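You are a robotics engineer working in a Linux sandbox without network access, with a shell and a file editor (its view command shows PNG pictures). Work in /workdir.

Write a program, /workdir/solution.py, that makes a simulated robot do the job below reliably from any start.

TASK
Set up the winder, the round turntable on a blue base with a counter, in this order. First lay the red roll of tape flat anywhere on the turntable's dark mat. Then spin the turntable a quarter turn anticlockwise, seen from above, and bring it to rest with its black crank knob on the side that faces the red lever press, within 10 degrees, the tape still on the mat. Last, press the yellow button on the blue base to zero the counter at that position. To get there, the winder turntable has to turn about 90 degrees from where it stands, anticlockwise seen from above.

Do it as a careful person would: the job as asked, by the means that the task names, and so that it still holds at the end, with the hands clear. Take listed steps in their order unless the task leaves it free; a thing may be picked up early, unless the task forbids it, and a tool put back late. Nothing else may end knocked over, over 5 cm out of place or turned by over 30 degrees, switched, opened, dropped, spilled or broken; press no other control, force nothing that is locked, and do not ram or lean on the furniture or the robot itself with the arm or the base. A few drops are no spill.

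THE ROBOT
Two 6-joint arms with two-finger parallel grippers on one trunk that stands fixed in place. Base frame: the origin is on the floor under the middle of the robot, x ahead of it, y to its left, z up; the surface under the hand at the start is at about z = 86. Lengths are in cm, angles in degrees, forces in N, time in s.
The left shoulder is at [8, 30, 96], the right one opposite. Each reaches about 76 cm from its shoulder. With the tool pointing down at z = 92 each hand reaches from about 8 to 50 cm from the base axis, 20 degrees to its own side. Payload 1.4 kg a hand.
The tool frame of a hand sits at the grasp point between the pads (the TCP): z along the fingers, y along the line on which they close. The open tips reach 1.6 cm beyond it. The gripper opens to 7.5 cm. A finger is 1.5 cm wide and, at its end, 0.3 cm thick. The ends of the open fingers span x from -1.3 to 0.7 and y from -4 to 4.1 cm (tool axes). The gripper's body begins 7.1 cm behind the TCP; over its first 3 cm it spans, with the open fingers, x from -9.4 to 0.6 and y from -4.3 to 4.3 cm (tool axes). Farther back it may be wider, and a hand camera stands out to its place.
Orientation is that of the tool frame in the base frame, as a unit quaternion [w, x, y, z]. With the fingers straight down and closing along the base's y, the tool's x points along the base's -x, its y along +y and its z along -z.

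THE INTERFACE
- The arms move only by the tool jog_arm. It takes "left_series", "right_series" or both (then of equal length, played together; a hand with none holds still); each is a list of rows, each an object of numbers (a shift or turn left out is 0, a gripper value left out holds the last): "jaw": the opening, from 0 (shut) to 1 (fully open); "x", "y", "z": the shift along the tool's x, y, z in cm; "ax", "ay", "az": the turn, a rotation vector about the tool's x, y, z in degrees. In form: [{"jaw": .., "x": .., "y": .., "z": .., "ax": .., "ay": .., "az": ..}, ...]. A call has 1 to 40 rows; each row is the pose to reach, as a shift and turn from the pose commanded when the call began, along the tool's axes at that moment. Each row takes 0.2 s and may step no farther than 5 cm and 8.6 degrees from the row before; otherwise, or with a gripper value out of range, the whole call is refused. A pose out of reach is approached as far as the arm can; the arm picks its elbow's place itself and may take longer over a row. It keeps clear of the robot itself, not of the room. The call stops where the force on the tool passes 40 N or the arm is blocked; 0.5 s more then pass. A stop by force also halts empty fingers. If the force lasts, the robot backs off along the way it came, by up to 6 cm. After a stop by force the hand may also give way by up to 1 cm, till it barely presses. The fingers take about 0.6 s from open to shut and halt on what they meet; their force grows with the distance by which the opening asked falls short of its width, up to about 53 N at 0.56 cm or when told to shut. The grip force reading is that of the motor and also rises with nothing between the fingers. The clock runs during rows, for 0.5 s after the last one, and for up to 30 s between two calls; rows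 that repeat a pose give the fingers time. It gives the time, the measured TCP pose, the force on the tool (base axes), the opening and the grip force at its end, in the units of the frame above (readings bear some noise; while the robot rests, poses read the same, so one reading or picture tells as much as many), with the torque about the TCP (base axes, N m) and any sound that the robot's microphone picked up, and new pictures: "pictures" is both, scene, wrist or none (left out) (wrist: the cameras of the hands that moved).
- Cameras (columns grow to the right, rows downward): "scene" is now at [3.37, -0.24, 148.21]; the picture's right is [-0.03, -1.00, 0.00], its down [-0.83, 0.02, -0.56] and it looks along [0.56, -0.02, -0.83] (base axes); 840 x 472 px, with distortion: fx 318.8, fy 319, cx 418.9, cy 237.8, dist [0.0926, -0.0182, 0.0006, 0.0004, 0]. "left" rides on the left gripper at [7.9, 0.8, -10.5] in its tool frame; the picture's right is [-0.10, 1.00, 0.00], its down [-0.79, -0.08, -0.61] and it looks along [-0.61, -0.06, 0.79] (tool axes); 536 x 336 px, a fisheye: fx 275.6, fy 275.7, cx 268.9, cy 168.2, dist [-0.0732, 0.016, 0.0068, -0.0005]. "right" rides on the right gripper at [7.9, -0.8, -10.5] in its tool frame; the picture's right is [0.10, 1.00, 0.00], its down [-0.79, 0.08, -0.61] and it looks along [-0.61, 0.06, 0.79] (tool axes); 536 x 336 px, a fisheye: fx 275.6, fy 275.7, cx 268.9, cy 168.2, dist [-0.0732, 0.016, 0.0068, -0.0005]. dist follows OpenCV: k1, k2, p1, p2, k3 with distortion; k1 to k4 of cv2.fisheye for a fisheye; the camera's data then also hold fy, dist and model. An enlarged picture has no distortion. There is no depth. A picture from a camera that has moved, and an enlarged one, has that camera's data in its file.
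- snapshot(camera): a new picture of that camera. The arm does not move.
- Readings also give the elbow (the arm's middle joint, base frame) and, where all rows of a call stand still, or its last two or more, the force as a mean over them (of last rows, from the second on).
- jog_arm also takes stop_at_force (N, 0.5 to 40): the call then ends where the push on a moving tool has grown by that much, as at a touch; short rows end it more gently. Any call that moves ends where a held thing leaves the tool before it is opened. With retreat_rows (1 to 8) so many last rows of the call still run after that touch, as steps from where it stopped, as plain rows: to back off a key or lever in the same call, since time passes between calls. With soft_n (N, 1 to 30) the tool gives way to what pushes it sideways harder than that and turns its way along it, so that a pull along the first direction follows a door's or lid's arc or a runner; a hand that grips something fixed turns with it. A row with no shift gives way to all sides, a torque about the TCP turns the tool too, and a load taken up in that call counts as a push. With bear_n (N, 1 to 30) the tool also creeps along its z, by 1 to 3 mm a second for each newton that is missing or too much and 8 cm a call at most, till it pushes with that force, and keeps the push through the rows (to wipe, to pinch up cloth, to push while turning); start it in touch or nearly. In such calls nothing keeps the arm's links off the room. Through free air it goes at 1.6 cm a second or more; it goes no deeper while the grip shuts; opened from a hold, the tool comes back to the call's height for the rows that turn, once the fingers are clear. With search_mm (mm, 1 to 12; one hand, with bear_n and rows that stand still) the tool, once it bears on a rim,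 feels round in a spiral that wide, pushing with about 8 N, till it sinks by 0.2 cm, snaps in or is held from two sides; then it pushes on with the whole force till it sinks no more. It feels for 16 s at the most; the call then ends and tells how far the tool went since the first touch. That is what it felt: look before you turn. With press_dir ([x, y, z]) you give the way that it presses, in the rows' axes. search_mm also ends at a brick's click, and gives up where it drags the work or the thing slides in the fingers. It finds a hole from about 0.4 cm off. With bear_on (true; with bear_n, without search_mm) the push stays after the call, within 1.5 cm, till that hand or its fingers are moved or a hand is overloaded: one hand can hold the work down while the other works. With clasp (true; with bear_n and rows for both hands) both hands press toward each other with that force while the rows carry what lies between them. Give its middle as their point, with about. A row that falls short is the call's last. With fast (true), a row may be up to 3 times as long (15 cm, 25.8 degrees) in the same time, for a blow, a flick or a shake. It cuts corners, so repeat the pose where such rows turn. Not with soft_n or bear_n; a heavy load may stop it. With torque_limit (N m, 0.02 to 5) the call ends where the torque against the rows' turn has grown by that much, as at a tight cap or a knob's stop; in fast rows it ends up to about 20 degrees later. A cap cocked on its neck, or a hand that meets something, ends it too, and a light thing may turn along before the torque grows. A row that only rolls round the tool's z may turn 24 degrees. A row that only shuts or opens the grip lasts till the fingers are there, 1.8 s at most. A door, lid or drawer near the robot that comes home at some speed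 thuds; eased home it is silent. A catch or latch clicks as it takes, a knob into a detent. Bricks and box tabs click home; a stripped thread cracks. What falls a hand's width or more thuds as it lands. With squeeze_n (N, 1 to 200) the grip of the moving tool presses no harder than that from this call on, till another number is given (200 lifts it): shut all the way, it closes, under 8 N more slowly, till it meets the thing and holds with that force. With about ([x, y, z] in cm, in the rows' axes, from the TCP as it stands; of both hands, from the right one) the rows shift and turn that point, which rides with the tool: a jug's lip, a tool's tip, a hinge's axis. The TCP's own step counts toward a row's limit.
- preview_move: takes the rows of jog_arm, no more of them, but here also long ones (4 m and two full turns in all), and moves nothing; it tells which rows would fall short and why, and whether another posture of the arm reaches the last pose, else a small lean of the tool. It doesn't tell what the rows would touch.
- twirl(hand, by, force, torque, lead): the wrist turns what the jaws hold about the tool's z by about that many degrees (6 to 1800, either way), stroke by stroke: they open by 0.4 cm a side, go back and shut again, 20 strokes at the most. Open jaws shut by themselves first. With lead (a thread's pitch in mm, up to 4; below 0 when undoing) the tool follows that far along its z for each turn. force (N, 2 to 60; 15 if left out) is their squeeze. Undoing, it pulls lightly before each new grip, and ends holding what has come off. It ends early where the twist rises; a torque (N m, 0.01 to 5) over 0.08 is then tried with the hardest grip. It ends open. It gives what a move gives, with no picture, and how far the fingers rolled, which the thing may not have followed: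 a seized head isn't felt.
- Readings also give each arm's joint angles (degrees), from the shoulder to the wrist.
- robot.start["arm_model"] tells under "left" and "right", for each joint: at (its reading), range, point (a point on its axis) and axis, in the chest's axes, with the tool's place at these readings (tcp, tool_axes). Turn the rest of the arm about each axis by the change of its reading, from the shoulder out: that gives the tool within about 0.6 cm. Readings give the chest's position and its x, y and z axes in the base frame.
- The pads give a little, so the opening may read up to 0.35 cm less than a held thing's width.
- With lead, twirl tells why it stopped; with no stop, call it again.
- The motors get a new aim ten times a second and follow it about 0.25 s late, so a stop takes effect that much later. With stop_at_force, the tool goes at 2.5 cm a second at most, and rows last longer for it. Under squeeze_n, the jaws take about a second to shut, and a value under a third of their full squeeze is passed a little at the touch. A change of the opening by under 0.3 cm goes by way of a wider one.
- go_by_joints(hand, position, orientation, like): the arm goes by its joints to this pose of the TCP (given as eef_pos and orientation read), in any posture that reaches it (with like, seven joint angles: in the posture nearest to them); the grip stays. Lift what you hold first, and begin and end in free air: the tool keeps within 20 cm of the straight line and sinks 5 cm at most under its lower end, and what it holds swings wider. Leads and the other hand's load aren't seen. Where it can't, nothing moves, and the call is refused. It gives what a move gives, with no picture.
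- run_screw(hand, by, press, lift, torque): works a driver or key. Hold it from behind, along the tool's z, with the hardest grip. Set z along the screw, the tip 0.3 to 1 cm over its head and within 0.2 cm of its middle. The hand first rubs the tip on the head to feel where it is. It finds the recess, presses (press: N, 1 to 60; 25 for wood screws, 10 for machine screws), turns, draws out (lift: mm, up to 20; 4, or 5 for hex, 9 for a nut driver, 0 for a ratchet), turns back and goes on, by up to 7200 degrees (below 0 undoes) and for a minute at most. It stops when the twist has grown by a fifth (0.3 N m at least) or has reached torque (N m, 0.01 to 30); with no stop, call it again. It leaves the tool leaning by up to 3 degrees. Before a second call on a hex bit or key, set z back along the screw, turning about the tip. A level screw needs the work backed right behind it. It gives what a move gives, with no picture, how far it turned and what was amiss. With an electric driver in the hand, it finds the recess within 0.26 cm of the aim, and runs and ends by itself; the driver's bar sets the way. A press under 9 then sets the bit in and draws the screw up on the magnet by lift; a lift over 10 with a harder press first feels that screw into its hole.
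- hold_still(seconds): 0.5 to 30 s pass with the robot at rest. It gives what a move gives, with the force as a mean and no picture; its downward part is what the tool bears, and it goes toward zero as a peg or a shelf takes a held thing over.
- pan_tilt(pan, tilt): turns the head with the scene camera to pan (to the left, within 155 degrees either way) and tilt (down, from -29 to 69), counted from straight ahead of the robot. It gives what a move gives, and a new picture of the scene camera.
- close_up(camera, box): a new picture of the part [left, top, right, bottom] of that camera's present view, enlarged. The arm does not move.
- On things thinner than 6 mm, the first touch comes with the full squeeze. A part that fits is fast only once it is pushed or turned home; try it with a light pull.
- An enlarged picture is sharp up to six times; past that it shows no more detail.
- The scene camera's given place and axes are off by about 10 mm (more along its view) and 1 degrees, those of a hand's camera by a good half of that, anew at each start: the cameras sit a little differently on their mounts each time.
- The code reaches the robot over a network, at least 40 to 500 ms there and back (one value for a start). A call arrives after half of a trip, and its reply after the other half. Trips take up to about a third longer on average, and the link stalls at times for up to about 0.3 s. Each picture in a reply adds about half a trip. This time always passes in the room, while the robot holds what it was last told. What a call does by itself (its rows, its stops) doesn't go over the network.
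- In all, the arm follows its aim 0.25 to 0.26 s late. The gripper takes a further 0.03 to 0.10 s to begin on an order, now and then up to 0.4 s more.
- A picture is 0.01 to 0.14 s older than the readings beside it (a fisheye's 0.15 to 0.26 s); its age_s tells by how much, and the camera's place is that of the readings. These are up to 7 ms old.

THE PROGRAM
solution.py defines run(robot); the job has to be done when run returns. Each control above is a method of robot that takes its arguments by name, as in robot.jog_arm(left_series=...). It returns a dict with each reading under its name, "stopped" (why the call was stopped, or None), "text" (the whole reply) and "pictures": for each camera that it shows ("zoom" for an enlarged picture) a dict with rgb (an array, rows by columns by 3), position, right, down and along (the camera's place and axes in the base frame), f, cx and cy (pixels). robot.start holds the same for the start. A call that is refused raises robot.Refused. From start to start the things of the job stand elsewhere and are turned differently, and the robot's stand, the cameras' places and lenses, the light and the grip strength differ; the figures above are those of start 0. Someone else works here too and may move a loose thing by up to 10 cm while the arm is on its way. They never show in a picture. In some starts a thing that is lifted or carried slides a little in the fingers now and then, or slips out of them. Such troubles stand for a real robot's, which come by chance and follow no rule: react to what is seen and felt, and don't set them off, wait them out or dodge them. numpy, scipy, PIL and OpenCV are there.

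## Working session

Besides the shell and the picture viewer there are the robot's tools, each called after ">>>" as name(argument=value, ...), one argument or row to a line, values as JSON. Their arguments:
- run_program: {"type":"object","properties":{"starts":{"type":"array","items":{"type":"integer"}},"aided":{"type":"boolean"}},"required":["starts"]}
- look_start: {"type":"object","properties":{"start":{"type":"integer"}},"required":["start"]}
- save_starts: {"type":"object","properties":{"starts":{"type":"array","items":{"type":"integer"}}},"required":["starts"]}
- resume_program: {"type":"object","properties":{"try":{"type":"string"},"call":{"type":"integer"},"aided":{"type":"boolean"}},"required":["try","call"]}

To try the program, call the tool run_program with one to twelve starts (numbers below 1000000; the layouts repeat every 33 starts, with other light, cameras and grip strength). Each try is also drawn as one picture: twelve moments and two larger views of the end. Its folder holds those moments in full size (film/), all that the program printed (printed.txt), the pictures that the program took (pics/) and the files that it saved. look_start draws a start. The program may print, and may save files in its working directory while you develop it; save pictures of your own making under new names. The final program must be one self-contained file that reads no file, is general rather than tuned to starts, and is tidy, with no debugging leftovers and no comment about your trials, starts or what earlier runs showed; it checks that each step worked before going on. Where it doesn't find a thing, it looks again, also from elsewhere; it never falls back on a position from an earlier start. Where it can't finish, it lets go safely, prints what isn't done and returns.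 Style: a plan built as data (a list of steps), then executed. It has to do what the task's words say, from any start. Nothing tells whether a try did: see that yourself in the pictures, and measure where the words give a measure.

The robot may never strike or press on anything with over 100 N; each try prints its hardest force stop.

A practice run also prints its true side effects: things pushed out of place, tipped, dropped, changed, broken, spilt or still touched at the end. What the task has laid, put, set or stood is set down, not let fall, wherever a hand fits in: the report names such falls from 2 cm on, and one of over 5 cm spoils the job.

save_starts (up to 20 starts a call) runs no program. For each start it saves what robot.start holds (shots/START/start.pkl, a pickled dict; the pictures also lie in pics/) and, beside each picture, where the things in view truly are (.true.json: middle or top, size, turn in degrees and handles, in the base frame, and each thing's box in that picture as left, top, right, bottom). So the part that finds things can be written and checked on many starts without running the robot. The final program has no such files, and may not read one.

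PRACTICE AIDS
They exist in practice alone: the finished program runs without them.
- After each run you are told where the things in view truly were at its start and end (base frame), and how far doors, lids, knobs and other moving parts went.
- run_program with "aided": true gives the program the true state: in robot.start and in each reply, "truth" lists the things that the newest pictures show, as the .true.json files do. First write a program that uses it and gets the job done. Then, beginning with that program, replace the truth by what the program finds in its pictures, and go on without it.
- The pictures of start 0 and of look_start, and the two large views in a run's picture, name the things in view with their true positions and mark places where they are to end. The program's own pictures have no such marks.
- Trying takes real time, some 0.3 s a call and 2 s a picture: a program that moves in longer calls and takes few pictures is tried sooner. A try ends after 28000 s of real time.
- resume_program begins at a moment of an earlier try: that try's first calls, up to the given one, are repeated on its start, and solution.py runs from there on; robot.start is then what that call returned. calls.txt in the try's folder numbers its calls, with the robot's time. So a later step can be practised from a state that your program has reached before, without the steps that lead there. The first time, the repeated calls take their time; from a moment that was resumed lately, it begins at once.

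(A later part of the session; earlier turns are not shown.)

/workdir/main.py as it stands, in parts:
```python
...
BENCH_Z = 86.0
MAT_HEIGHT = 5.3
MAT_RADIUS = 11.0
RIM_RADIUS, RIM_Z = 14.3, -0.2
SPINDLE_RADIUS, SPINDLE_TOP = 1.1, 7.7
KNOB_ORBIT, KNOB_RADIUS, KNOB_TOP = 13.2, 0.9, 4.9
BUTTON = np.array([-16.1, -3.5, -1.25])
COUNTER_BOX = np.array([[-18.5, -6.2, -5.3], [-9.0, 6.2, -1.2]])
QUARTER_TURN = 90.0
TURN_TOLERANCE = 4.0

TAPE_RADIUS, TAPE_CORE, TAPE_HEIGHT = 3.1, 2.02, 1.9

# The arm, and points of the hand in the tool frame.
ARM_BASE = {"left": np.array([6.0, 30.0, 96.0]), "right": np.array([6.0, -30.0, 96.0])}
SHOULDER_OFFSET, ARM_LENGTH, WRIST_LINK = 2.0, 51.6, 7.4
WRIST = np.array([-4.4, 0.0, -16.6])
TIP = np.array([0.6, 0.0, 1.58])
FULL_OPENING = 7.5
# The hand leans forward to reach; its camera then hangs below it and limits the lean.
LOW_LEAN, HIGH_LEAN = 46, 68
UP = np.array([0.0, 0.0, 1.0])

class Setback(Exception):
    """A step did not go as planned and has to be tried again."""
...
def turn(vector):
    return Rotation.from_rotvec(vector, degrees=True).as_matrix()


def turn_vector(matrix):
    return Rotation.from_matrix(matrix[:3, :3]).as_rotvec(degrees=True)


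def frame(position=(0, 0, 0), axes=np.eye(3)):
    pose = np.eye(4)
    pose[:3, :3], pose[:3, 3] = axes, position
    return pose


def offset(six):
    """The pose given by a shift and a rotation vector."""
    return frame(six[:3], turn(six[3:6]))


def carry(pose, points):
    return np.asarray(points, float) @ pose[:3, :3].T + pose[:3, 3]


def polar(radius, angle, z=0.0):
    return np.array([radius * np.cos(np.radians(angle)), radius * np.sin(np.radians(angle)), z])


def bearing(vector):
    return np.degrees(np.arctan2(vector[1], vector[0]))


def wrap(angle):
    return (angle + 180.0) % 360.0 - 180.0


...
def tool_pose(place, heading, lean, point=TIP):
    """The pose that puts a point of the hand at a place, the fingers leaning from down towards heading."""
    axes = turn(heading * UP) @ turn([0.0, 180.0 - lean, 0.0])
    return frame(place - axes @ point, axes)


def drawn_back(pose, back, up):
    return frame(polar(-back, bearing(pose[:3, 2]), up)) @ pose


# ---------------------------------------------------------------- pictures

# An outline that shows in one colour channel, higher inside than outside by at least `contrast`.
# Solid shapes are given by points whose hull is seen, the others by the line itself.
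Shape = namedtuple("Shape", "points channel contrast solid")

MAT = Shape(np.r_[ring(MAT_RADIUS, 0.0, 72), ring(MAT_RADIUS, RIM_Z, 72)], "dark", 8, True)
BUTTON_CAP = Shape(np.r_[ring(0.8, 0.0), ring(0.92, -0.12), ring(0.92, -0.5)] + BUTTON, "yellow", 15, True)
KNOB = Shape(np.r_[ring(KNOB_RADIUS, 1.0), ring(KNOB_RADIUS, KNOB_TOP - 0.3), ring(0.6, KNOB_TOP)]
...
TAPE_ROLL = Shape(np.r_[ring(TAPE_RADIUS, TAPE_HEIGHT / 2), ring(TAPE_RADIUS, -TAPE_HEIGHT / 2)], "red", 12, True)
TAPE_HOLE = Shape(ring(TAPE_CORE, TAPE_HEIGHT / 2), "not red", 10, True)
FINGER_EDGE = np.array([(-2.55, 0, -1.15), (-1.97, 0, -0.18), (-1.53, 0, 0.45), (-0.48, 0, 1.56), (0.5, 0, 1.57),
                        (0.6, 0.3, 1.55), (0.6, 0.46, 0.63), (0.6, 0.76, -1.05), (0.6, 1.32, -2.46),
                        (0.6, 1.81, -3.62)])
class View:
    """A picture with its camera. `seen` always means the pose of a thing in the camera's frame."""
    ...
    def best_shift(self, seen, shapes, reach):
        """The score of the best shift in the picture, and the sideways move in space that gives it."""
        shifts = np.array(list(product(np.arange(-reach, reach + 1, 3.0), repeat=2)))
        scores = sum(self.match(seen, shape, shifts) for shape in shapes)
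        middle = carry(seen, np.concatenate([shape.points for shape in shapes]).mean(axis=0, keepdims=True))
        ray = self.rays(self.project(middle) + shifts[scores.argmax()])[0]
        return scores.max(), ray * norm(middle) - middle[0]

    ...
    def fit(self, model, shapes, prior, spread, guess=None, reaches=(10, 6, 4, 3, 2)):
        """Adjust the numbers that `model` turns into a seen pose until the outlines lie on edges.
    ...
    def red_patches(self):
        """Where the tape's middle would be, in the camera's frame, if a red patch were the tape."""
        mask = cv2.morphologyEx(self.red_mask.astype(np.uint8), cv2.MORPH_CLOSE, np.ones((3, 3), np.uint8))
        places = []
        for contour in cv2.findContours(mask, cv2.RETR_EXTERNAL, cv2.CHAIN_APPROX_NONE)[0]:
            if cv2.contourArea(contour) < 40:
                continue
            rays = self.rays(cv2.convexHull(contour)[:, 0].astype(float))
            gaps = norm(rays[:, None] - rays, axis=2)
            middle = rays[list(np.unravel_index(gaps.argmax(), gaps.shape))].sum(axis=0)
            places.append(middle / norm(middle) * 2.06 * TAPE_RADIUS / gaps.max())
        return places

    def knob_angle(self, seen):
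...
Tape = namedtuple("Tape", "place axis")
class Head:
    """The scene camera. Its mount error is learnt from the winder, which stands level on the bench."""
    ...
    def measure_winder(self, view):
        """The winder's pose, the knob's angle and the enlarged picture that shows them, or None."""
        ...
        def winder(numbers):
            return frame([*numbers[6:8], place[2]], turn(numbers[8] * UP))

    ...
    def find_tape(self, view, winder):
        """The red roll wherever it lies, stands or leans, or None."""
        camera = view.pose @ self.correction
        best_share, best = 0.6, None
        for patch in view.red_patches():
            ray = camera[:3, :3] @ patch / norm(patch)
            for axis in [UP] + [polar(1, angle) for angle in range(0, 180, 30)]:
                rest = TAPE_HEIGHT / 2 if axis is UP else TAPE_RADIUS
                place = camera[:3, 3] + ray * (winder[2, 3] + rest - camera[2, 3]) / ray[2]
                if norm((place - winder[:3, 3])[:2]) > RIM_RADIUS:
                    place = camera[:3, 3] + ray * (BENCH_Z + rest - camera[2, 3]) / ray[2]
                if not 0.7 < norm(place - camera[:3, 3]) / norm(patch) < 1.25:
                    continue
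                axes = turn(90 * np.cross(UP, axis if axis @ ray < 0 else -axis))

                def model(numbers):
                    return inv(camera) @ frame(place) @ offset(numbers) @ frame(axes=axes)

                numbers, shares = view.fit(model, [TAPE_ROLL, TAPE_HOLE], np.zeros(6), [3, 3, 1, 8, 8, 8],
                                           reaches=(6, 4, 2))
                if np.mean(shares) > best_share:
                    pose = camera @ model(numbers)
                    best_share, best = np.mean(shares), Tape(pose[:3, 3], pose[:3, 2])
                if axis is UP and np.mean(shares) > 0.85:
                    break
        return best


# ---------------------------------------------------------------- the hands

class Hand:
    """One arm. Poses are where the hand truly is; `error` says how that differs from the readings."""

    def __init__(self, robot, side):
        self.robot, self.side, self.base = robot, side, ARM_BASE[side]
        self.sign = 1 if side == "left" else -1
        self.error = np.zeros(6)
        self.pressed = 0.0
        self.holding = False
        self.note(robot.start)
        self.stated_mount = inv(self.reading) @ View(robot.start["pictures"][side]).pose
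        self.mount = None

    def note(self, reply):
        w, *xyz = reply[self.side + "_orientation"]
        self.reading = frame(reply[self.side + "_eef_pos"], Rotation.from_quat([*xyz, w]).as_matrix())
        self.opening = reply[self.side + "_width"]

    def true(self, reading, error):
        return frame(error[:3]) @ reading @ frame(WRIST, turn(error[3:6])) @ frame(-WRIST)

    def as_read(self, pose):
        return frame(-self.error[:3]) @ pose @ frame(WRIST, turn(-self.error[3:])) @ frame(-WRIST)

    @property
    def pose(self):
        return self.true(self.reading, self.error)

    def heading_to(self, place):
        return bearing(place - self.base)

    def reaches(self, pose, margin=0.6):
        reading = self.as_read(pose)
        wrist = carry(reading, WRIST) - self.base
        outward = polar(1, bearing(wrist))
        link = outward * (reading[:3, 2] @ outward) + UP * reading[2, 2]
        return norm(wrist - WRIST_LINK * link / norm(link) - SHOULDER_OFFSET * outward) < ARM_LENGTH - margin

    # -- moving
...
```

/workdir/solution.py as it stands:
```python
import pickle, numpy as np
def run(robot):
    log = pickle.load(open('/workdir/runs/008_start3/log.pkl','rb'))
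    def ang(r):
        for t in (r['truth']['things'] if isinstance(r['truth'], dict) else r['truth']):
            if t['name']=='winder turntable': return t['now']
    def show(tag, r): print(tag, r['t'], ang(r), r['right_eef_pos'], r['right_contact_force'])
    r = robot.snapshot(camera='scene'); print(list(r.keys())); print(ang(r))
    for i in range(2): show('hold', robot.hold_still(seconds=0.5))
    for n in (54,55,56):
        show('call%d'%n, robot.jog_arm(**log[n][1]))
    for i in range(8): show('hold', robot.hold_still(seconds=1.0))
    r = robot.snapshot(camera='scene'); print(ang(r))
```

```bash
cd /workdir && cp main.py main_v1.py && python - <<'E'
s=open('main.py').read()
head=s[:s.index('# ---------------------------------------------------------------- the hands')]
head=head.replace('''def drawn_back(pose, back, up):
    return frame(polar(-back, bearing(pose[:3, 2]), up)) @ pose
''','''def drawn_back(pose, back, up):
    return frame(polar(-back, bearing(pose[:3, 2]), up)) @ pose


def between(start, end, share):
    move = inv(start) @ end
    return start @ offset(share * np.r_[move[:3, 3], turn_vector(move)])


def level_distance(one, other):
    return norm(one[:2] - other[:2])
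''')
head=head.replace('''            if cv2.contourArea(contour) < 40:
                continue
            rays = self.rays(cv2.convexHull(contour)[:, 0].astype(float))
''','''            if cv2.contourArea(contour) < 40:
                continue
            # Only the thick part counts, so that a red wire beside the roll does not widen it.
            patch = cv2.drawContours(np.zeros_like(mask), [cv2.approxPolyDP(contour, 0.5, True)], 0, 1, cv2.FILLED)
            width = int(cv2.distanceTransform(patch, cv2.DIST_L2, 3).max() / 2) | 1
            patch = cv2.morphologyEx(patch, cv2.MORPH_OPEN, np.ones((width, width), np.uint8))
            rays = self.rays(cv2.convexHull(cv2.findNonZero(patch))[:, 0].astype(float))
''')
head=head.replace("best_share, best = 0.6, None","best_share, best = 0.7, None")
head=head.replace("""                if not 0.7 < norm(place - camera[:3, 3]) / norm(patch) < 1.25:
                    continue""","""                if not 0.7 < norm(place - camera[:3, 3]) / norm(patch) < 1.25 or norm(place[:2]) > 95:
                    continue""")
new='''# ---------------------------------------------------------------- the hands

class Hand:
    """One arm. Poses are where the hand truly is; `error` says how that differs from the readings."""

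    def __init__(self, robot, side):
        self.robot, self.side, self.base = robot, side, ARM_BASE[side]
        self.sign = 1 if side == "left" else -1
        self.error = np.zeros(6)
        self.note(robot.start)
        self.aim = self.reading
        self.stated_mount = inv(self.reading) @ View(robot.start["pictures"][side]).pose
        self.mount = None
        self.taken_from = None

    def note(self, reply):
        w, *xyz = reply[self.side + "_orientation"]
        self.reading = frame(reply[self.side + "_eef_pos"], Rotation.from_quat([*xyz, w]).as_matrix())
        self.opening = reply[self.side + "_width"]

    def true(self, reading, error):
        return frame(error[:3]) @ reading @ frame(WRIST, turn(error[3:6])) @ frame(-WRIST)

    def as_read(self, pose):
        return frame(-self.error[:3]) @ pose @ frame(WRIST, turn(-self.error[3:])) @ frame(-WRIST)

    @property
    def pose(self):
        return self.true(self.reading, self.error)

    @property
    def tip(self):
        return carry(self.pose, TIP)

    @property
    def holding(self):
        return self.taken_from is not None

    def heading_to(self, place):
        return bearing(place - self.base)

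    def reaches(self, pose, margin=0.6):
        reading = self.as_read(pose)
        wrist = carry(reading, WRIST) - self.base
        outward = polar(1, bearing(wrist))
        link = outward * (reading[:3, 2] @ outward) + UP * reading[2, 2]
        return norm(wrist - WRIST_LINK * link / norm(link) - SHOULDER_OFFSET * outward) < ARM_LENGTH - margin

    # -- moving

    def jog(self, rows, **options):
        reply = self.robot.jog_arm(**{self.side + "_series": rows}, **options)
        self.note(reply)
        if reply["stopped"]:
            self.aim = self.reading
        if self.holding and self.opening < 1.6 * TAPE_RADIUS:
            self.taken_from = None
            raise Setback("the tape slipped out of the fingers")
        if reply["stopped"]:
            raise Setback(f"the {self.side} arm was stopped: {reply['stopped']}")

    def follow(self, path, speed=15.0):
        """Aim at the poses in turn, in straight lines, with a gentle start and end."""
        aims = [self.aim] + [self.as_read(pose) for pose in path]
        legs = [inv(start) @ end for start, end in zip(aims, aims[1:])]
        clock = np.cumsum([0] + [max(norm(leg[:3, 3]) / speed, norm(turn_vector(leg)) / 25, 1e-6) for leg in legs])
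        count = int(np.ceil(1.25 * clock[-1] / ROW_SECONDS)) + 1
        even = np.r_[1:count + 1, count] / count
        ticks = clock[-1] * (even - 0.25 * np.sin(2 * np.pi * even) / (2 * np.pi))
        marks = np.minimum(np.interp(ticks, clock, range(len(aims))), len(legs) - 1e-9)
        steps = [between(aims[int(mark)], aims[int(mark) + 1], mark % 1) for mark in marks]
        for first in range(0, len(steps), MAX_ROWS):
            moves = [inv(self.aim) @ step for step in steps[first:first + MAX_ROWS]]
            self.aim = self.aim @ moves[-1]
            self.jog([dict(zip(ROW_KEYS, map(float, np.r_[move[:3, 3], turn_vector(move)]))) for move in moves])

    def go(self, *path, speed=15.0):
        """Follow a path through free air and make sure that the hand got to its end."""
        self.follow(path, speed)
        miss = norm(self.pose[:3, 3] - path[-1][:3, 3])
        if miss > 3.0:
            self.aim = self.reading
            raise Setback(f"the {self.side} hand stays {miss:.1f} cm short of its goal")

    def lower(self, pose):
        """Come down on a pose slowly. The last bit makes up for the joints' lag, which is steady by then."""
        near = drawn_back(pose, 0.3, 1.2)
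        self.go(near, speed=4.0)
        lag = np.clip(near[:3, 3] - self.pose[:3, 3], [-0.6, -0.6, -1.3], 0.6)
        self.go(frame(lag) @ pose, speed=2.0)

    def push_down(self, depth):
        self.follow([frame(-depth * UP) @ self.true(self.aim, self.error)], speed=2.5)

    def rise(self, height):
        """Lift the fingertips to a height, drawing back no more than the arm's reach demands."""
        up = height - self.tip[2] + 0.8
        if up > 1.0:
            poses = [drawn_back(self.pose, back, up) for back in np.arange(0, 12, 0.25)]
            self.go(next((pose for pose in poses if self.reaches(pose, 0.5)), poses[-1]), speed=5.0)

    def grip(self, opening):
        self.taken_from = None
        self.jog([{"jaw": opening / FULL_OPENING}] * 3, squeeze_n=SQUEEZE)

    def parked(self, swing=15):
        return tool_pose(self.base + polar(21, self.sign * swing, 6.0), self.sign * swing, 25)

    # -- seeing

    def look(self):
        view = View(self.robot.snapshot(camera=self.side)["pictures"][self.side])
        self.reading = view.pose @ inv(self.stated_mount)
        return view

    def calibrate(self):
        """Find how the camera sits on the hand from the outline of the fingers."""
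        view = self.look()
        edge = FINGER_EDGE + [0, self.opening / 2, 0]
        fingers = [Shape(edge, "dark", 10, False), Shape(edge[::-1] * [1, -1, 1], "dark", 10, False)]
        seen = inv(self.stated_mount)
        _, shift = view.best_shift(seen, fingers, 36)
        numbers, shares = view.fit(lambda six: offset(six) @ seen, fingers, np.zeros(6), [0.4] * 6,
                                   np.r_[shift, 0, 0, 0], reaches=(8, 5, 3, 2))
        if min(shares) > 0.6:
            self.mount = inv(offset(numbers) @ seen)

    def seen(self, pose, error):
        return inv(self.true(self.reading, error) @ self.mount) @ pose

    def sight_winder(self, winder):
        """Correct the hand's pose by a picture of the winder."""
        view, shapes = self.look(), [MAT, BUTTON_CAP]
        camera = (self.pose @ self.mount)[:3, :3]
        for sizes in ([0], [0, -1, 1]):
            guesses = []
            for nearer, pitch, roll in product(sizes, repeat=3):
                guess = self.error + np.r_[2.0 * nearer * camera[:, 2], 0.0, 3.0 * pitch, 4.0 * roll]
                score, shift = view.best_shift(self.seen(winder, guess), shapes, 48)
                guesses.append((score, guess - np.r_[camera @ shift, 0, 0, 0]))
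            guesses.sort(key=lambda guess: -guess[0])
            fits = [view.fit(lambda six: self.seen(winder, six), shapes, self.error, [2.0] * 3 + [3.0] * 3, guess)
                    for _, guess in guesses[:5]]
            error, shares = max(fits, key=lambda fit: sum(fit[1]))
            if min(shares) > 0.55:
                self.error = error
                return
        raise Setback(f"the {self.side} camera does not show the winder clearly")

    def sight_tape(self, place):
        """The middle of the tape that lies flat near a place."""
        view, camera = self.look(), self.pose @ self.mount
        patches = [carry(camera, patch) for patch in view.red_patches()]
        fits = [view.fit(lambda six: inv(camera) @ offset(six), [TAPE_ROLL, TAPE_HOLE], np.r_[patch, 0, 0, 0], [3] * 6)
                for patch in patches if norm(patch - place) < 15 and abs(patch[2] - place[2]) < 4]
        numbers, shares = max(fits, key=lambda fit: sum(fit[1]), default=(None, [0, 0]))
        if min(shares) < 0.5:
            raise Setback(f"the {self.side} camera does not show the tape lying where it was")
        return numbers[:3]

    def sight_held_tape(self):
        """The middle of the held tape in the tool frame."""
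        patches = [carry(self.mount, patch) for patch in self.look().red_patches()]
        middle = min(patches, key=norm, default=None)
        if middle is None or norm(middle) > 4.0:
            raise Setback("the tape does not show between the fingers")
        return middle * [1, 0, 1]

    # -- room

    def clearance(self, pose, opening, winder, knob):
        """The least gap from the camera to anything, and from the fingers to what stands higher than their tips."""
        fingers = [(0.6, side * (opening / 2 + share * np.interp(z, [-5.5, -1, 1.6], [2.5, 0.8, 0.3])), z)
                   for z in np.arange(1.6, -8.5, -1) for share in np.linspace(0, 1, 4) for side in (-1, 1)]
        body = list(product([0.6], np.linspace(-4.3, 4.3, 9), [-7.1, -8.5, -10]))
        stalk = np.linspace([-1.5, 0, -12.5], self.stated_mount[:3, 3], 9)
        points = carry(inv(winder) @ pose, np.r_[fingers, body, stalk])
        flat, heights = points[:, :2], points[:, 2]
        tops = np.array([KNOB_TOP, SPINDLE_TOP, RIM_Z, COUNTER_TOP, -MAT_HEIGHT])
        beside = np.array([norm(flat - polar(KNOB_ORBIT, knob)[:2], axis=1) - KNOB_RADIUS,
                           norm(flat, axis=1) - SPINDLE_RADIUS, norm(flat, axis=1) - RIM_RADIUS,
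                           norm(flat - np.clip(flat, *COUNTER_CORNERS), axis=1), np.zeros(len(flat))])
        gaps = np.hypot(np.maximum(beside, 0), np.maximum(heights - tops[:, None], 0))
        return min(gaps[:, -1].min() - CAMERA_RADIUS, gaps[tops > heights[0] + 0.4].min(initial=np.inf))


# ---------------------------------------------------------------- the job

Stance = namedtuple("Stance", "cost poses")


class Job:
    """What is known about the bench, and the steps that work on it."""

    def __init__(self, robot):
        self.robot = robot
        self.head = Head(robot)
        self.hands = [Hand(robot, side) for side in ("left", "right")]
        self.hand = None
        self.winder = self.knob = self.goal = self.tape = None
        self.zeroed = False

    @property
    def pivot(self):
        return self.winder[:3, 3]

    # -- getting ready and looking

    def get_ready(self):
        for hand in self.hands:
            if hand.mount is None:
                hand.calibrate()
            hand.rise(BENCH_Z + 7)
            hand.go(hand.parked())
            if hand.mount is None:
                hand.calibrate()

    def inspect(self):
        """Measure the knob and the tape in the winder's frame; look elsewhere and move the arms if one is hidden."""
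        self.knob = self.tape = None
        for swing in (None, 50):
            for hand in self.hands if swing else []:
                hand.go(hand.parked(swing))
            for view in self.head.views():
                views = [view]
                if self.knob is None:
                    measured = self.head.measure_winder(view)
                    if measured is None:
                        continue
                    winder, self.knob, zoom = measured
                    views.insert(0, zoom)
                if self.winder is None:
                    self.winder, self.goal = winder, self.knob + QUARTER_TURN
                    self.hand = min(self.hands, key=lambda hand: norm(self.pivot - hand.base))
                tape = next(filter(None, (self.head.find_tape(view, winder) for view in views)), None)
                if tape:
                    self.tape = Tape(carry(inv(winder), tape.place), tape.axis @ winder[:3, :3])
                    return

    def face_winder(self):
        """Hold the working hand in front of the winder and measure from there where it truly is."""
        hand = self.hand
        for side_step in (0, -15 * hand.sign, 15 * hand.sign):
            heading = hand.heading_to(self.pivot) + side_step
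            self.travel(hand, tool_pose(self.pivot + polar(-23, heading, 9.5), heading - side_step / 2, 53))
            try:
                return hand.sight_winder(self.winder)
            except Setback as trouble:
                failure = trouble
        raise failure

    # -- checks

    def is_ready(self):
        return self.knob is not None and all(hand.mount is not None for hand in self.hands)

    def tape_is_on_mat(self):
        return (self.tape is not None and abs(self.tape.axis[2]) > FLAT and self.tape.place[2] > 0
                and norm(self.tape.place[:2]) < MAT_RADIUS - TAPE_RADIUS + 0.3)

    def knob_faces_press(self):
        return self.knob is not None and abs(wrap(self.goal - self.knob)) < TURN_TOLERANCE

    def counter_is_zeroed(self):
        return self.zeroed

    # -- moving about the winder

    def travel(self, hand, pose):
        """Go to a pose; the hand leaves and enters the winder's surroundings only along its heading."""
        path = []
        for share in np.linspace(0, 1, 7):
            via = between(hand.true(hand.aim, hand.error), pose, share)
            while level_distance(carry(via, TIP), self.pivot) < KEEP_OFF:
                via = drawn_back(via, 0.5, 0)
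            path.append(via)
        hand.go(*path, pose)

    def withdraw(self):
        """Bring the hands clear; a tape that is still held is first set down where it came from."""
        for hand in self.hands:
            if hand.holding:
                hand.rise(self.pivot[2] + CARRY_HEIGHT)
                self.set_down(hand, hand.taken_from)
            if level_distance(hand.tip, hand.base) > 26 or hand.tip[2] < BENCH_Z + 10:
                hand.rise(self.pivot[2] + CARRY_HEIGHT)
                self.travel(hand, hand.parked())

    def stance(self, hand, places, opening, point=TIP, knob_turn=0.0):
        """The best way to hold a point of the hand at places, one after another; None if there is none."""
        stances = []
        for swing in SWINGS:
            heading = hand.heading_to(np.mean(places, axis=0)) + swing
            for lean in LEANS:
                poses = [tool_pose(place, heading, lean, point) for place in places]
                if all(hand.reaches(pose) for pose in poses):
                    gap = min(hand.clearance(drawn_back(pose, back, up), opening, self.winder, self.knob + turned)
                              for pose, turned in zip(poses, np.linspace(0, knob_turn, len(poses)))
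                              for back, up in ((0, 0), (3, 3), (9, 3)))
                    if gap > 1.0:
                        stances.append(Stance(lean + abs(swing) / 5 - 4 * min(gap, 2.0), poses))
                    break
        return min(stances, key=lambda stance: stance.cost, default=None)

    # -- the tape

    def grasp(self, hand, middle):
        """The pose with the open fingers on both sides of the lying tape, or None if out of reach."""
        stance = self.stance(hand, [middle + (0.35 - TAPE_HEIGHT / 2) * UP], FULL_OPENING)
        return stance and stance.poses[0]

    def pick_up(self, hand, middle):
        """Close in on the tape, looking again at each stop in case it has been moved, and lift it."""
        hand.grip(FULL_OPENING)
        settled = 0
        for _ in range(6):
            pose = self.grasp(hand, middle)
            if pose is None:
                raise Setback(f"the {hand.side} hand cannot get at the tape")
            if settled == 2:
                break
            if settled:
                hand.go(drawn_back(pose, 2.5, 3.2), speed=6.0)
            else:
                self.travel(hand, drawn_back(pose, 5.0, 6.0))
            previous, middle = middle, hand.sight_tape(middle)
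            settled = settled + 1 if norm(middle - previous) < (3.0, 1.5)[settled] else 0
        else:
            raise Setback("the tape does not stay in one place")
        hand.lower(pose)
        hand.grip(0.0)
        if not 1.8 * TAPE_RADIUS < hand.opening < 2.15 * TAPE_RADIUS:
            hand.grip(FULL_OPENING)
            raise Setback("the fingers did not close across the tape")
        hand.taken_from = pose
        hand.rise(self.pivot[2] + CARRY_HEIGHT)

    def set_down(self, hand, pose):
        self.travel(hand, drawn_back(pose, 1.5, 3.5))
        hand.lower(pose)
        hand.grip(FULL_OPENING)
        hand.rise(hand.tip[2] + 3.0)

    def spot_on_mat(self, held):
        """The pose that lays the held tape on the mat with the least lean, clear of the knob."""
        nearest = bearing(carry(inv(self.winder), self.hand.base))
        for radius in (6.8, 7.4, 8.5):
            spots = [carry(self.winder, polar(radius, nearest + aside, TAPE_HEIGHT / 2)) for aside in range(-72, 73, 8)]
            stances = [self.stance(self.hand, [spot], FULL_OPENING, held) for spot in spots]
            if any(stances):
                return min(filter(None, stances), key=lambda stance: stance.cost).poses[0]
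        raise Setback("no spot on the mat is within reach")

    def lay_tape(self):
        if self.tape is None:
            raise Setback("the tape is nowhere to be seen")
        hand = self.hand
        self.face_winder()
        self.pick_up(hand, carry(self.winder, self.tape.place))
        self.travel(hand, drawn_back(self.spot_on_mat(hand.sight_held_tape()), 14.0, 4.0))
        self.set_down(hand, self.spot_on_mat(hand.sight_held_tape()))

    # -- the turntable

    def stroke(self, angle):
        """Poses that draw the fingertips along the rim through an angle, or through a part of it."""
        nearest = bearing(carry(inv(self.winder), self.hand.base))
        for part in (angle, angle / 2, angle / 4):
            stances = [self.stance(self.hand, carry(self.winder, [
                polar(RIM_TRACK, nearest + aside + share * part, RIM_Z) for share in np.linspace(-0.5, 0.5, 7)]),
                0.0, knob_turn=part) for aside in (0, -8, 8, -16, 16, -30, 30)]
            if any(stances):
                return min(filter(None, stances), key=lambda stance: stance.cost).poses
        raise Setback("no stretch of the rim is within reach")

    def turn_table(self):
        """Lead the table round with the shut fingertips on its rim, and hold it still before they lift off."""
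        hand = self.hand
        hand.grip(0.0)
        self.face_winder()
        poses = self.stroke(wrap(self.goal - self.knob))
        self.travel(hand, drawn_back(poses[0], 1.5, 3.5))
        hand.lower(poses[0])
        hand.push_down(1.2)
        depth = poses[0][2, 3] - hand.true(hand.aim, hand.error)[2, 3]
        hand.follow([frame(-depth * UP) @ pose for pose in poses[1:]], speed=4.0)
        hand.rise(hand.tip[2] + 3.0)

    # -- the button

    def press_button(self):
        hand = self.hand
        hand.grip(0.0)
        self.face_winder()
        button = carry(self.winder, BUTTON)
        pose = self.stance(hand, [button], 0.0).poses[0]
        self.travel(hand, drawn_back(pose, 1.5, 3.5))
        hand.sight_winder(self.winder)
        hand.go(drawn_back(pose, 0.3, 1.2), speed=4.0)
        hand.look()
        hand.lower(pose)
        for depth in (0.5, 0.7, 1.0, 1.0, 1.0):
            hand.look()
            hand.push_down(depth)
        hand.look()
        self.zeroed = True
        hand.rise(hand.tip[2] + 3.0)
        hand.look()


Step = namedtuple("Step", "aim act check tries")

PLAN = [
    Step("find the winder with the hands ready", Job.get_ready, Job.is_ready, 2),
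    Step("lay the tape flat on the mat", Job.lay_tape, Job.tape_is_on_mat, 6),
    Step("turn the knob a quarter turn, to the press", Job.turn_table, Job.knob_faces_press, 6),
    Step("press the yellow button", Job.press_button, Job.counter_is_zeroed, 3),
]


def run(robot):
    job = Job(robot)
    tries = Counter()
    while True:
        open_steps = [step for step in PLAN if not step.check(job)]
        if not open_steps:
            print("Done.")
            return
        step = open_steps[0]
        if tries[step] == step.tries:
            print("Not done: " + "; ".join(step.aim for step in open_steps) + ".")
            return
        tries[step] += 1
        job.zeroed = False
        for action in (step.act, Job.withdraw, Job.inspect):
            try:
                action(job)
            except (Setback, robot.Refused) as trouble:
                print(f"While trying to {step.aim}: {trouble}.")
'''
head=head.replace("COUNTER_BOX = np.array([[-18.5, -6.2, -5.3], [-9.0, 6.2, -1.2]])","COUNTER_CORNERS, COUNTER_TOP = [(-18.5, -6.2), (-9.0, 6.2)], -1.7")
head=head.replace("RIM_RADIUS, RIM_Z = 14.3, -0.2","RIM_RADIUS, RIM_TRACK, RIM_Z = 14.3, 12.8, -0.2")
head=head.replace("TAPE_RADIUS, TAPE_CORE, TAPE_HEIGHT = 3.1, 2.02, 1.9\n","TAPE_RADIUS, TAPE_CORE, TAPE_HEIGHT = 3.1, 2.02, 1.9\nFLAT = np.cos(np.radians(10))\n")
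head=head.replace("""FULL_OPENING = 7.5
# The hand leans forward to reach; its camera then hangs below it and limits the lean.
LOW_LEAN, HIGH_LEAN = 46, 68
""","""FULL_OPENING, SQUEEZE, CAMERA_RADIUS = 7.5, 25, 1.8
ROW_KEYS, ROW_SECONDS, MAX_ROWS = ("x", "y", "z", "ax", "ay", "az"), 0.2, 40

# The hand leans forward to reach, and may point a little to one side of the arm.
LEANS, SWINGS = range(46, 71, 2), (0, -10, 10, -20, 20)
# Between places the fingertips stay this far from the spindle, and this high over the mat.
KEEP_OFF, CARRY_HEIGHT = 21.0, 2.5
""")
open('main.py','w').write(head+new)
E
cat > devtail.py <<'E'


# ---- development logging (not part of the final program)
import pickle as _pickle, sys as _sys, traceback as _tb, time as _time
np.set_printoptions(precision=2, suppress=True, linewidth=170)
_run = run
_NOTES = open('notes.txt', 'w')
def _note(*a): print(*a, file=_NOTES, flush=True)
class _Log:
    def __init__(s, robot):
        s._r = robot; s.start = robot.start; s.Refused = robot.Refused
        if 'left' not in (s.start.get('pictures') or {}) or 'left_eef_pos' not in s.start or s.start['t'] > 0:
            s.start = dict(robot.hold_still(seconds=0.5)); s.start['pictures'] = {c: robot.snapshot(camera=c)['pictures'][c] for c in ('left', 'right')}
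            s.resumed = True
        else: s.resumed = False
        s.log = [('start', {}, s.start)]
    def __getattr__(s, n):
        f = getattr(s._r, n)
        def g(**k):
            r = f(**k); s.log.append((n, k, r))
            if n == 'jog_arm':
                side = 'left' if 'left_series' in k else 'right'; rows = k[side + '_series']
                extra = [l for l in r['text'].split('\n') if not l.startswith(('t:', 'left_', 'right_', 'chest', 'head', 'left joints', 'right joints'))]
                _note('  #%d' % (len(s.log) - 1), r['t'], side[0], len(rows), r[side + '_eef_pos'], 'F', r[side + '_contact_force'], 'w', r[side + '_width'], 'el', r[side + '_joint angles'][3], r['stopped'] or '', *extra)
            else: _note('  #%d' % (len(s.log) - 1), n, *k.values())
            return r
        return g
_FITS = []
def _trace(cls, name, show):
    if not hasattr(cls, name): return
    f = getattr(cls, name)
    def g(self, *a, **k):
        _FITS.clear(); t0 = _time.process_time()
        try: r = f(self, *a, **k)
        except Setback as e: _note(name, 'SETBACK', e, _best(6), _best(8)); raise
        _note(name, *show(self, a, r), '(%.1fs)' % (_time.process_time() - t0)); return r
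    setattr(cls, name, g)
_lean = lambda p: (p[:3, 3], 'head %.1f lean %.1f' % (bearing(p[:3, 2]), np.degrees(np.arccos(-p[2, 2]))))
_fit = View.fit
def _fit2(self, *a, **k):
    r = _fit(self, *a, **k); _FITS.append(r); return r
View.fit = _fit2
def _best(n):
    c = [f for f in _FITS if len(f[0]) == n]
    return np.array(max(c, key=lambda f: sum(f[1]))[1]) if c else None
_r1 = lambda x: None if x is None else round(float(x), 1)
_trace(Hand, 'sight_winder', lambda s, a, r: (s.error, _best(6), *_lean(s.pose)))
_trace(Hand, 'sight_tape', lambda s, a, r: (_best(6), 'tape', r))
_trace(Hand, 'sight_held_tape', lambda s, a, r: (r,))
_trace(Hand, 'sight_button', lambda s, a, r: (r, 'tip', s.tip, [(f[0], np.array(f[1])) for f in _FITS]))
_trace(Hand, 'lower', lambda s, a, r: (*_lean(a[0]), 'miss', s.pose[:3, 3] - a[0][:3, 3], 'tip', s.tip))
_trace(Hand, 'push_down', lambda s, a, r: ('tip', s.tip, 'aim', carry(s.true(s.aim, s.error), TIP)))
_trace(Job, 'spot_on_mat', lambda s, a, r: (*_lean(r), 'spot', carry(inv(s.winder) @ r, a[0]), 'gap', _r1(s.hand.clearance(r, 7.5, s.winder, s.knob))))
_trace(Job, 'stroke', lambda s, a, r: (_r1(a[0]), *_lean(r[0]), 'from', _r1(bearing(carry(inv(s.winder) @ r[0], TIP))), 'to', _r1(bearing(carry(inv(s.winder) @ r[-1], TIP)))))
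def _insp(s, a, r):
    if _ROBOT.resumed and s.goal is not None: s.goal = 270.0
    return (None if s.winder is None else (s.pivot, _r1(bearing(s.winder[:3, 0]))), 'knob', _r1(s.knob), _best(1), 'tape', *(s.tape or ()), s.tape and _r1(norm(s.tape.place[:2])), _best(6))
_trace(Job, 'inspect', _insp)
def run(robot):
    global _ROBOT
    _ROBOT = rb = _Log(robot)
    try: _run(rb)
    finally: _pickle.dump(rb.log, open('log.pkl', 'wb'))
E
cat main.py devtail.py > solution.py; python -c "import main"; grep -n "top" shots/3/pics/000_scene.true.json | head
```

```text
1:{"time_s": 0.0, "things": [{"name": "insulating tape", "centre": [43.7, -1.6, 86.9], "size": [6.2, 6.2, 1.9], "yaw": -83.0, "tilt": 0, "foot_top_z": [86.0, 87.9], "box": [390, 287, 420, 318]}, {"name": "winder mat", "top": [77.0, -7.0, 91.3], "size": [22.4, 22.4], "yaw": -90.0}, {"name": "winder turntable", "centre": [76.8, -7.0, 91.0], "handles": [[63.8, -7.0, 94.2]], "moves": "turns", "axis": [0.0, 0.0, 1.0], "pivot": [77.0, -7.0, 90.5], "now": 0.0, "shut_open": [0.0, 360.0], "box": [359, 155, 468, 225]}, {"name": "counter reset button", "centre": [60.9, -10.5, 89.7], "handles": [[60.9, -10.5, 90.1]], "moves": "slides", "axis": [0.0, 0.0, -1.0], "now": -0.0, "shut_open": [0.0, 0.3], "box": [431, 227, 439, 233]}, {"name": "test splice", "centre": [57.7, -34.0, 86.8], "size": [12.4, 1.5, 1.5], "yaw": -94.0, "tilt": 0, "foot_top_z": [86.0, 87.5], "box": [506, 236, 540, 243]}, {"name": "red cut wire", "centre": [57.3, 20.5, 86.2], "corners": [[56.3, 4.0, 86.2], [57.0, 37.0, 86.2], [57.0, 37.0, 86.2], [56.3, 4.0, 86.2]], "top_z": 86.2, "box": [247, 260, 377, 271]}, {"name": "black cut wire", "centre": [58.2, 19.8, 86.2], "corners": [[57.2, 3.4, 86.2], [57.9, 36.2, 86.2], [57.9, 36.2, 86.2], [57.2, 3.4, 86.2]],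 "top_z": 86.2, "box": [239, 257, 379, 269]}, {"name": "yellow cut wire", "centre": [59.1, 19.1, 86.2], "corners": [[58.1, 2.8, 86.2], [58.8, 35.4, 86.2], [58.8, 35.4, 86.2], [58.1, 2.8, 86.2]], "top_z": 86.2, "box": [239, 253, 381, 267]}, {"name": "cut length of spiral wrap", "centre": [62.9, 20.5, 86.3], "corners": [[62.5, 35.0, 86.3], [62.5, 35.0, 86.3], [61.3, 6.0, 86.3], [61.3, 6.0, 86.3]], "top_z": 86.3, "box": [244, 242, 366, 255]}, {"name": "test splice", "centre": [57.7, -49.0, 86.8], "size": [12.4, 1.5, 1.5], "yaw": -89.0, "tilt": 0, "foot_top_z": [86.0, 87.5], "box": [584, 230, 612, 238]}, {"name": "black cut heat-shrink sleeve", "centre": [56.7, 50.5, 86.4], "corners": [[57.1, 46.0, 86.4], [56.8, 55.0, 86.4], [56.8, 55.0, 86.4], [57.1, 46.0, 86.4]], "top_z": 86.4, "box": [137, 275, 184, 285]}, {"name": "red cut heat-shrink sleeve", "centre": [59.0, 48.5, 86.4], "corners": [[59.0, 44.0, 86.4], [59.0, 53.0, 86.4], [59.0, 53.0, 86.4], [59.0, 44.0, 86.4]], "top_z": 86.4, "box": [152, 270, 179, 275]}, {"name": "press ram", "centre": [66.5, -37.0, 101.5], "moves": "slides", "axis": [0.0, 0.0, -1.0], "now": -0.0, "shut_open": [0.0, 3.8], "box": [537, 138, 561, 189]}, {"name": "blue tubing reel", "centre": [74.5, 18.0, 87.4], "size": [14.0, 14.0, 2.8], "yaw": -90.0, "tilt": 0, "foot_top_z": [86.0, 88.8], "box": [293, 189, 349, 232]}, {"name": "press lever", "centre": [66.8, -40.6, 114.0], "handles": [[64.5, -40.6, 122.3]], "moves": "turns", "axis": [0.0, -1.0, 0.0], "pivot": [70.0, -40.6, 102.0], "now": -0.0, "shut_open": [0.0, 70.0], "box": [558, 43, 628, 159]}]}
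```

>>> run_program(
  starts=[2],
)

```text
start 2: the program ran to its end; ended at 132 s after 68 calls; force stops 0; side effects: none; picture: runs/010_start2/film.png
truly, at the start (base frame, cm): insulating tape middle [53.6, 7.8, 86.9], turned 92.0 degrees; winder mat top [82.0, -12.0, 91.3], turned -90.0 degrees; winder turntable middle [81.8, -12.0, 91.0], turned to 0.0 degrees (shut 0.0, open 360.0); counter reset button middle [65.9, -15.5, 89.7], slid to -0.0 (shut 0.0, open 0.3); test splice middle [52.4, -30.0, 86.8], turned -94.0 degrees; test splice middle [52.4, -45.0, 86.8], turned -89.0 degrees; red cut wire middle [62.3, 15.5, 86.2]; black cut heat-shrink sleeve middle [61.7, 45.5, 86.4]; black cut wire middle [63.2, 14.8, 86.2]; red cut heat-shrink sleeve middle [64.0, 43.5, 86.4]; yellow cut wire middle [64.1, 14.1, 86.2]; blue cut heat-shrink sleeve middle [66.3, 41.5, 86.4]; cut length of spiral wrap middle [67.9, 15.5, 86.3]; press ram middle [71.5, -42.0, 101.5], slid to -0.0 (shut 0.0, open 3.8); blue tubing reel middle [79.5, 13.0, 87.4], turned -90.0 degrees; press lever middle [71.8, -45.6, 114.0], turned to -0.0 degrees (shut 0.0, open 70.0)
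truly, at the end (base frame, cm): insulating tape middle [87.5, -16.0, 92.3], turned 153.0 degrees; winder mat top [82.0, -12.0, 91.3], turned -3.0 degrees; winder turntable middle [82.0, -12.2, 91.0], turned to 87.5 degrees (shut 0.0, open 360.0); counter reset button middle [65.9, -15.5, 89.7], slid to -0.0 (shut 0.0, open 0.3); test splice middle [52.4, -30.0, 86.8], turned -94.0 degrees; test splice middle [52.4, -45.0, 86.8], turned -89.0 degrees; black cut heat-shrink sleeve middle [61.7, 45.5, 86.4]; red cut heat-shrink sleeve middle [64.0, 43.5, 86.4]; blue cut heat-shrink sleeve middle [66.3, 41.5, 86.4]
truly, parts that move: winder turntable turns from 0 (shut) to 360 (open) degrees: 0 at the start, -2.1 to 87.5 on the way, 87.5 at the end; counter reset button slides from 0 (shut) to 3 (open) mm: -0 at the start, -0 to 2.6 on the way, -0 at the end; press ram slides from 0 (shut) to 38 (open) mm: -0 at the start, -0 to -0 on the way, -0 at the end; press lever turns from 0 (shut) to 70 (open) degrees: -0 at the start, -0 to -0 on the way, -0 at the end
Done.
```

```bash
cd /workdir; cat runs/010_start2/notes.txt | cut -c1-180 | sed -n 8,120p
```

```text
  #8 close_up scene [387, 116, 539, 232]
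inspect (array([ 82.37, -11.69,  91.3 ]), 0.2) knob 180.1 [0.47] tape [-28.11  19.97  -4.59] [0.01 0.01 1.  ] 34.5 [1. 1.] (0.6s)
  #9 18.4 r 18 [58.75, -17.62, 102.21] F [-5.4, -1.4, -1.3] w 7.5 el 79.9 
  #10 snapshot right
sight_winder [-0.26 -0.    0.06  0.21 -0.7   0.55] [0.93 1.  ] [ 58.56 -17.63 102.42] head 12.7 lean 53.2 (0.1s)
  #11 20.0 r 3 [58.76, -17.61, 102.22] F [-5.0, -2.6, -1.9] w 7.5 el 79.8 
  #12 23.3 r 13 [49.86, 4.28, 93.75] F [-3.3, -2.5, -0.7] w 7.5 el 79.9 
  #13 snapshot right
sight_tape [1. 1.] tape [53.75  8.24 87.09] (0.0s)
  #14 25.5 r 6 [51.24, 5.83, 91.27] F [-4.4, -4.6, -0.3] w 7.5 el 74.7 
  #15 snapshot right
sight_tape [1. 1.] tape [53.74  8.23 87.13] (0.0s)
  #16 27.9 r 7 [52.97, 7.25, 89.47] F [-5.1, -4.1, 0.1] w 7.5 el 68.1 
  #17 30.2 r 8 [53.3, 7.67, 87.8] F [-4.8, -4.3, -0.5] w 7.5 el 67.5 
lower [53.18  7.78 88.06] head 38.7 lean 46.0 miss [ 0.02 -0.01 -0.09] tip [53.76  8.21 86.44] (0.0s)
  #18 32.1 r 3 [53.4, 7.77, 87.9] F [-2.2, -2.2, 0.0] w 6.08 el 67.2 
  #19 35.4 r 13 [53.33, 7.59, 94.6] F [-0.3, -0.8, -1.9] w 6.08 el 52.3 
  #20 snapshot right
sight_held_tape [0.28 0.   1.34] (0.0s)
spot_on_mat [ 77.23 -17.55  92.97] head 20.1 lean 70.0 spot [-4.06 -5.45  0.95] gap 1.1 (0.2s)
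  #21 40.0 r 17 [63.97, -22.37, 96.7] F [-5.2, 0.2, -1.5] w 5.95 el 97.3 
  #22 snapshot right
sight_held_tape [ 0.76 -0.    1.31] (0.0s)
spot_on_mat [ 77.41 -17.49  93.41] head 20.1 lean 70.0 spot [-4.06 -5.45  0.95] gap 1.1 (0.1s)
  #23 43.0 r 9 [75.98, -18.42, 96.93] F [-8.8, -1.7, -1.3] w 5.95 el 40.5 
  #24 45.0 r 7 [77.19, -17.93, 94.64] F [-8.9, -0.6, 0.7] w 5.95 el 33.5 
  #25 47.1 r 7 [77.69, -17.62, 94.47] F [-7.2, -2.7, 1.0] w 5.95 el 31.2 
lower [ 77.41 -17.49  93.41] head 20.1 lean 70.0 miss [ 0.13 -0.11  1.29] tip [ 78.77 -17.16  93.62] (0.0s)
  #26 49.5 r 3 [77.7, -17.69, 94.56] F [-0.6, -0.2, -0.9] w 7.5 el 31.2 
  #27 52.0 r 9 [76.81, -17.96, 96.78] F [-1.0, -0.4, -2.7] w 7.5 el 30.8 
  #28 58.3 r 28 [26.51, -35.3, 103.65] F [0.6, 1.2, 0.6] w 7.5 el 111.5 
  #29 pan_tilt 0 48
  #30 close_up scene [396, 116, 547, 230]
inspect (array([ 82.37, -11.69,  91.3 ]), 0.2) knob 180.0 [0.62] tape [-4.05 -5.61  1.18] [-0.01 -0.    1.  ] 6.9 [1. 1.] (0.7s)
  #31 64.6 r 3 [26.29, -35.32, 103.63] F [1.3, -0.1, 2.5] w 0.0 el 111.6 
  #32 68.9 r 18 [58.86, -17.65, 102.04] F [-4.8, -1.6, -2.2] w 0.0 el 78.8 
  #33 snapshot right
sight_winder [-0.26 -0.01  0.04  0.2  -0.74  0.55] [0.93 1.  ] [ 58.67 -17.65 102.23] head 13.0 lean 52.6 (0.1s)
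stroke 90.1 [70.42 -5.24 92.41] head 13.5 lean 60.0 from 148.2 to -121.6 (0.4s)
  #34 72.6 r 11 [68.98, -5.37, 96.28] F [-8.4, -2.9, -1.5] w 0.0 el 44.4 
  #35 74.7 r 7 [70.11, -5.19, 93.95] F [-8.9, -3.4, -1.3] w 0.0 el 39.4 
  #36 77.0 r 8 [70.54, -5.16, 92.68] F [-4.1, -1.6, 1.0] w 0.0 el 39.8 
lower [70.42 -5.24 92.41] head 13.5 lean 60.0 miss [0.01 0.09 0.46] tip [71.49 -4.89 91.58] (0.0s)
  #37 78.7 r 5 [71.02, -4.84, 92.44] F [2.0, 1.5, 3.0] w 0.0 el 41.4 
push_down tip [72.   -4.55 91.38] aim [71.59 -5.12 89.37] (0.0s)
  #38 86.2 r 34 [75.2, -22.47, 92.36] F [-8.4, 0.4, -0.1] w 0.0 el 42.9 
  #39 88.9 r 10 [75.25, -22.41, 96.32] F [-4.6, -0.2, -1.0] w 0.0 el 31.8 
  #40 94.8 r 26 [26.52, -35.24, 103.77] F [2.6, 0.5, 1.4] w 0.0 el 111.4 
  #41 pan_tilt 0 48
  #42 close_up scene [388, 116, 538, 230]
inspect (array([ 82.37, -11.69,  91.3 ]), 0.2) knob 266.7 [0.55] tape [ 5.41 -4.05  1.05] [-0.01 -0.    1.  ] 6.8 [0.76 0.94] (0.5s)
  #43 98.1 r 3 [26.5, -35.24, 103.76] F [1.8, 1.0, 2.0] w 0.0 el 111.5 
  #44 102.4 r 18 [58.92, -17.63, 102.03] F [-4.5, -1.0, -1.3] w 0.0 el 78.2 
  #45 snapshot right
sight_winder [-0.26  0.04  0.03  0.2  -0.74  0.48] [0.93 1.  ] [ 58.75 -17.63 102.23] head 13.1 lean 52.4 (0.1s)
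  #46 104.9 r 7 [64.13, -16.02, 95.44] F [-7.5, -2.9, -1.0] w 0.0 el 59.1 
  #47 snapshot right
sight_winder [-0.06  0.06 -0.04  0.16 -0.74  0.49] [0.8 1. ] [ 64.17 -15.96  95.57] head 13.3 lean 46.7 (0.1s)
  #48 107.1 r 6 [64.95, -15.76, 93.12] F [-4.1, -1.1, -0.8] w 0.0 el 58.0 
  #49 snapshot right
  #50 108.7 r 3 [64.95, -15.76, 93.12] F [-4.8, -1.9, 0.4] w 0.0 el 58.0 
  #51 110.9 r 8 [65.6, -15.59, 91.65] F [-4.6, -1.4, -0.1] w 0.0 el 57.7 
lower [ 65.58 -15.41  91.58] head 13.8 lean 46.0 miss [ 0.14 -0.09  0.14] tip [ 66.43 -15.33  90.2 ] (0.0s)
  #52 snapshot right
  #53 112.7 r 4 [65.86, -15.52, 91.63] F [1.0, -0.1, 2.0] w 0.0 el 57.9 
push_down tip [ 66.71 -15.25  90.19] aim [ 66.49 -15.06  89.14] (0.0s)
  #54 snapshot right
  #55 114.5 r 4 [66.04, -15.49, 91.34] F [2.6, 0.2, 4.1] w 0.0 el 58.9  heard: click
push_down tip [ 66.9  -15.22  89.91] aim [ 66.49 -15.06  88.44] (0.0s)
  #56 snapshot right
  #57 116.5 r 5 [66.44, -15.36, 91.14] F [0.8, -0.1, 3.7] w 0.0 el 60.1  heard: click
push_down tip [ 67.33 -15.08  89.73] aim [ 66.49 -15.06  87.44] (0.0s)
  #58 snapshot right
  #59 118.4 r 5 [66.44, -15.36, 90.96] F [2.8, 0.4, 8.5] w 0.0 el 60.7  heard: click
push_down tip [ 67.34 -15.08  89.55] aim [ 66.49 -15.06  86.44] (0.0s)
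  #60 snapshot right
  #61 120.5 r 5 [66.48, -15.37, 90.92] F [0.9, -0.9, 11.1] w 0.0 el 61.7 
push_down tip [ 67.39 -15.09  89.52] aim [ 66.49 -15.06  85.44] (0.0s)
  #62 snapshot right
  #63 123.9 r 12 [66.38, -15.51, 93.7] F [-1.6, 0.1, -1.6] w 0.0 el 55.0 
  #64 snapshot right
  #65 125.7 r 4 [66.35, -15.55, 95.62] F [-1.7, 0.0, -1.1] w 0.0 el 50.4 
  #66 130.8 r 22 [26.23, -35.42, 103.79] F [1.7, -0.3, 1.0] w 0.0 el 111.4 
  #67 pan_tilt 0 48
  #68 close_up scene [388, 116, 539, 230]
inspect (array([ 82.37, -11.69,  91.3 ]), 0.2) knob 266.9 [0.55] tape [ 5.41 -4.03  1.06] [-0.01 -0.    1.  ] 6.7 [0.76 0.94] (0.3s)
```

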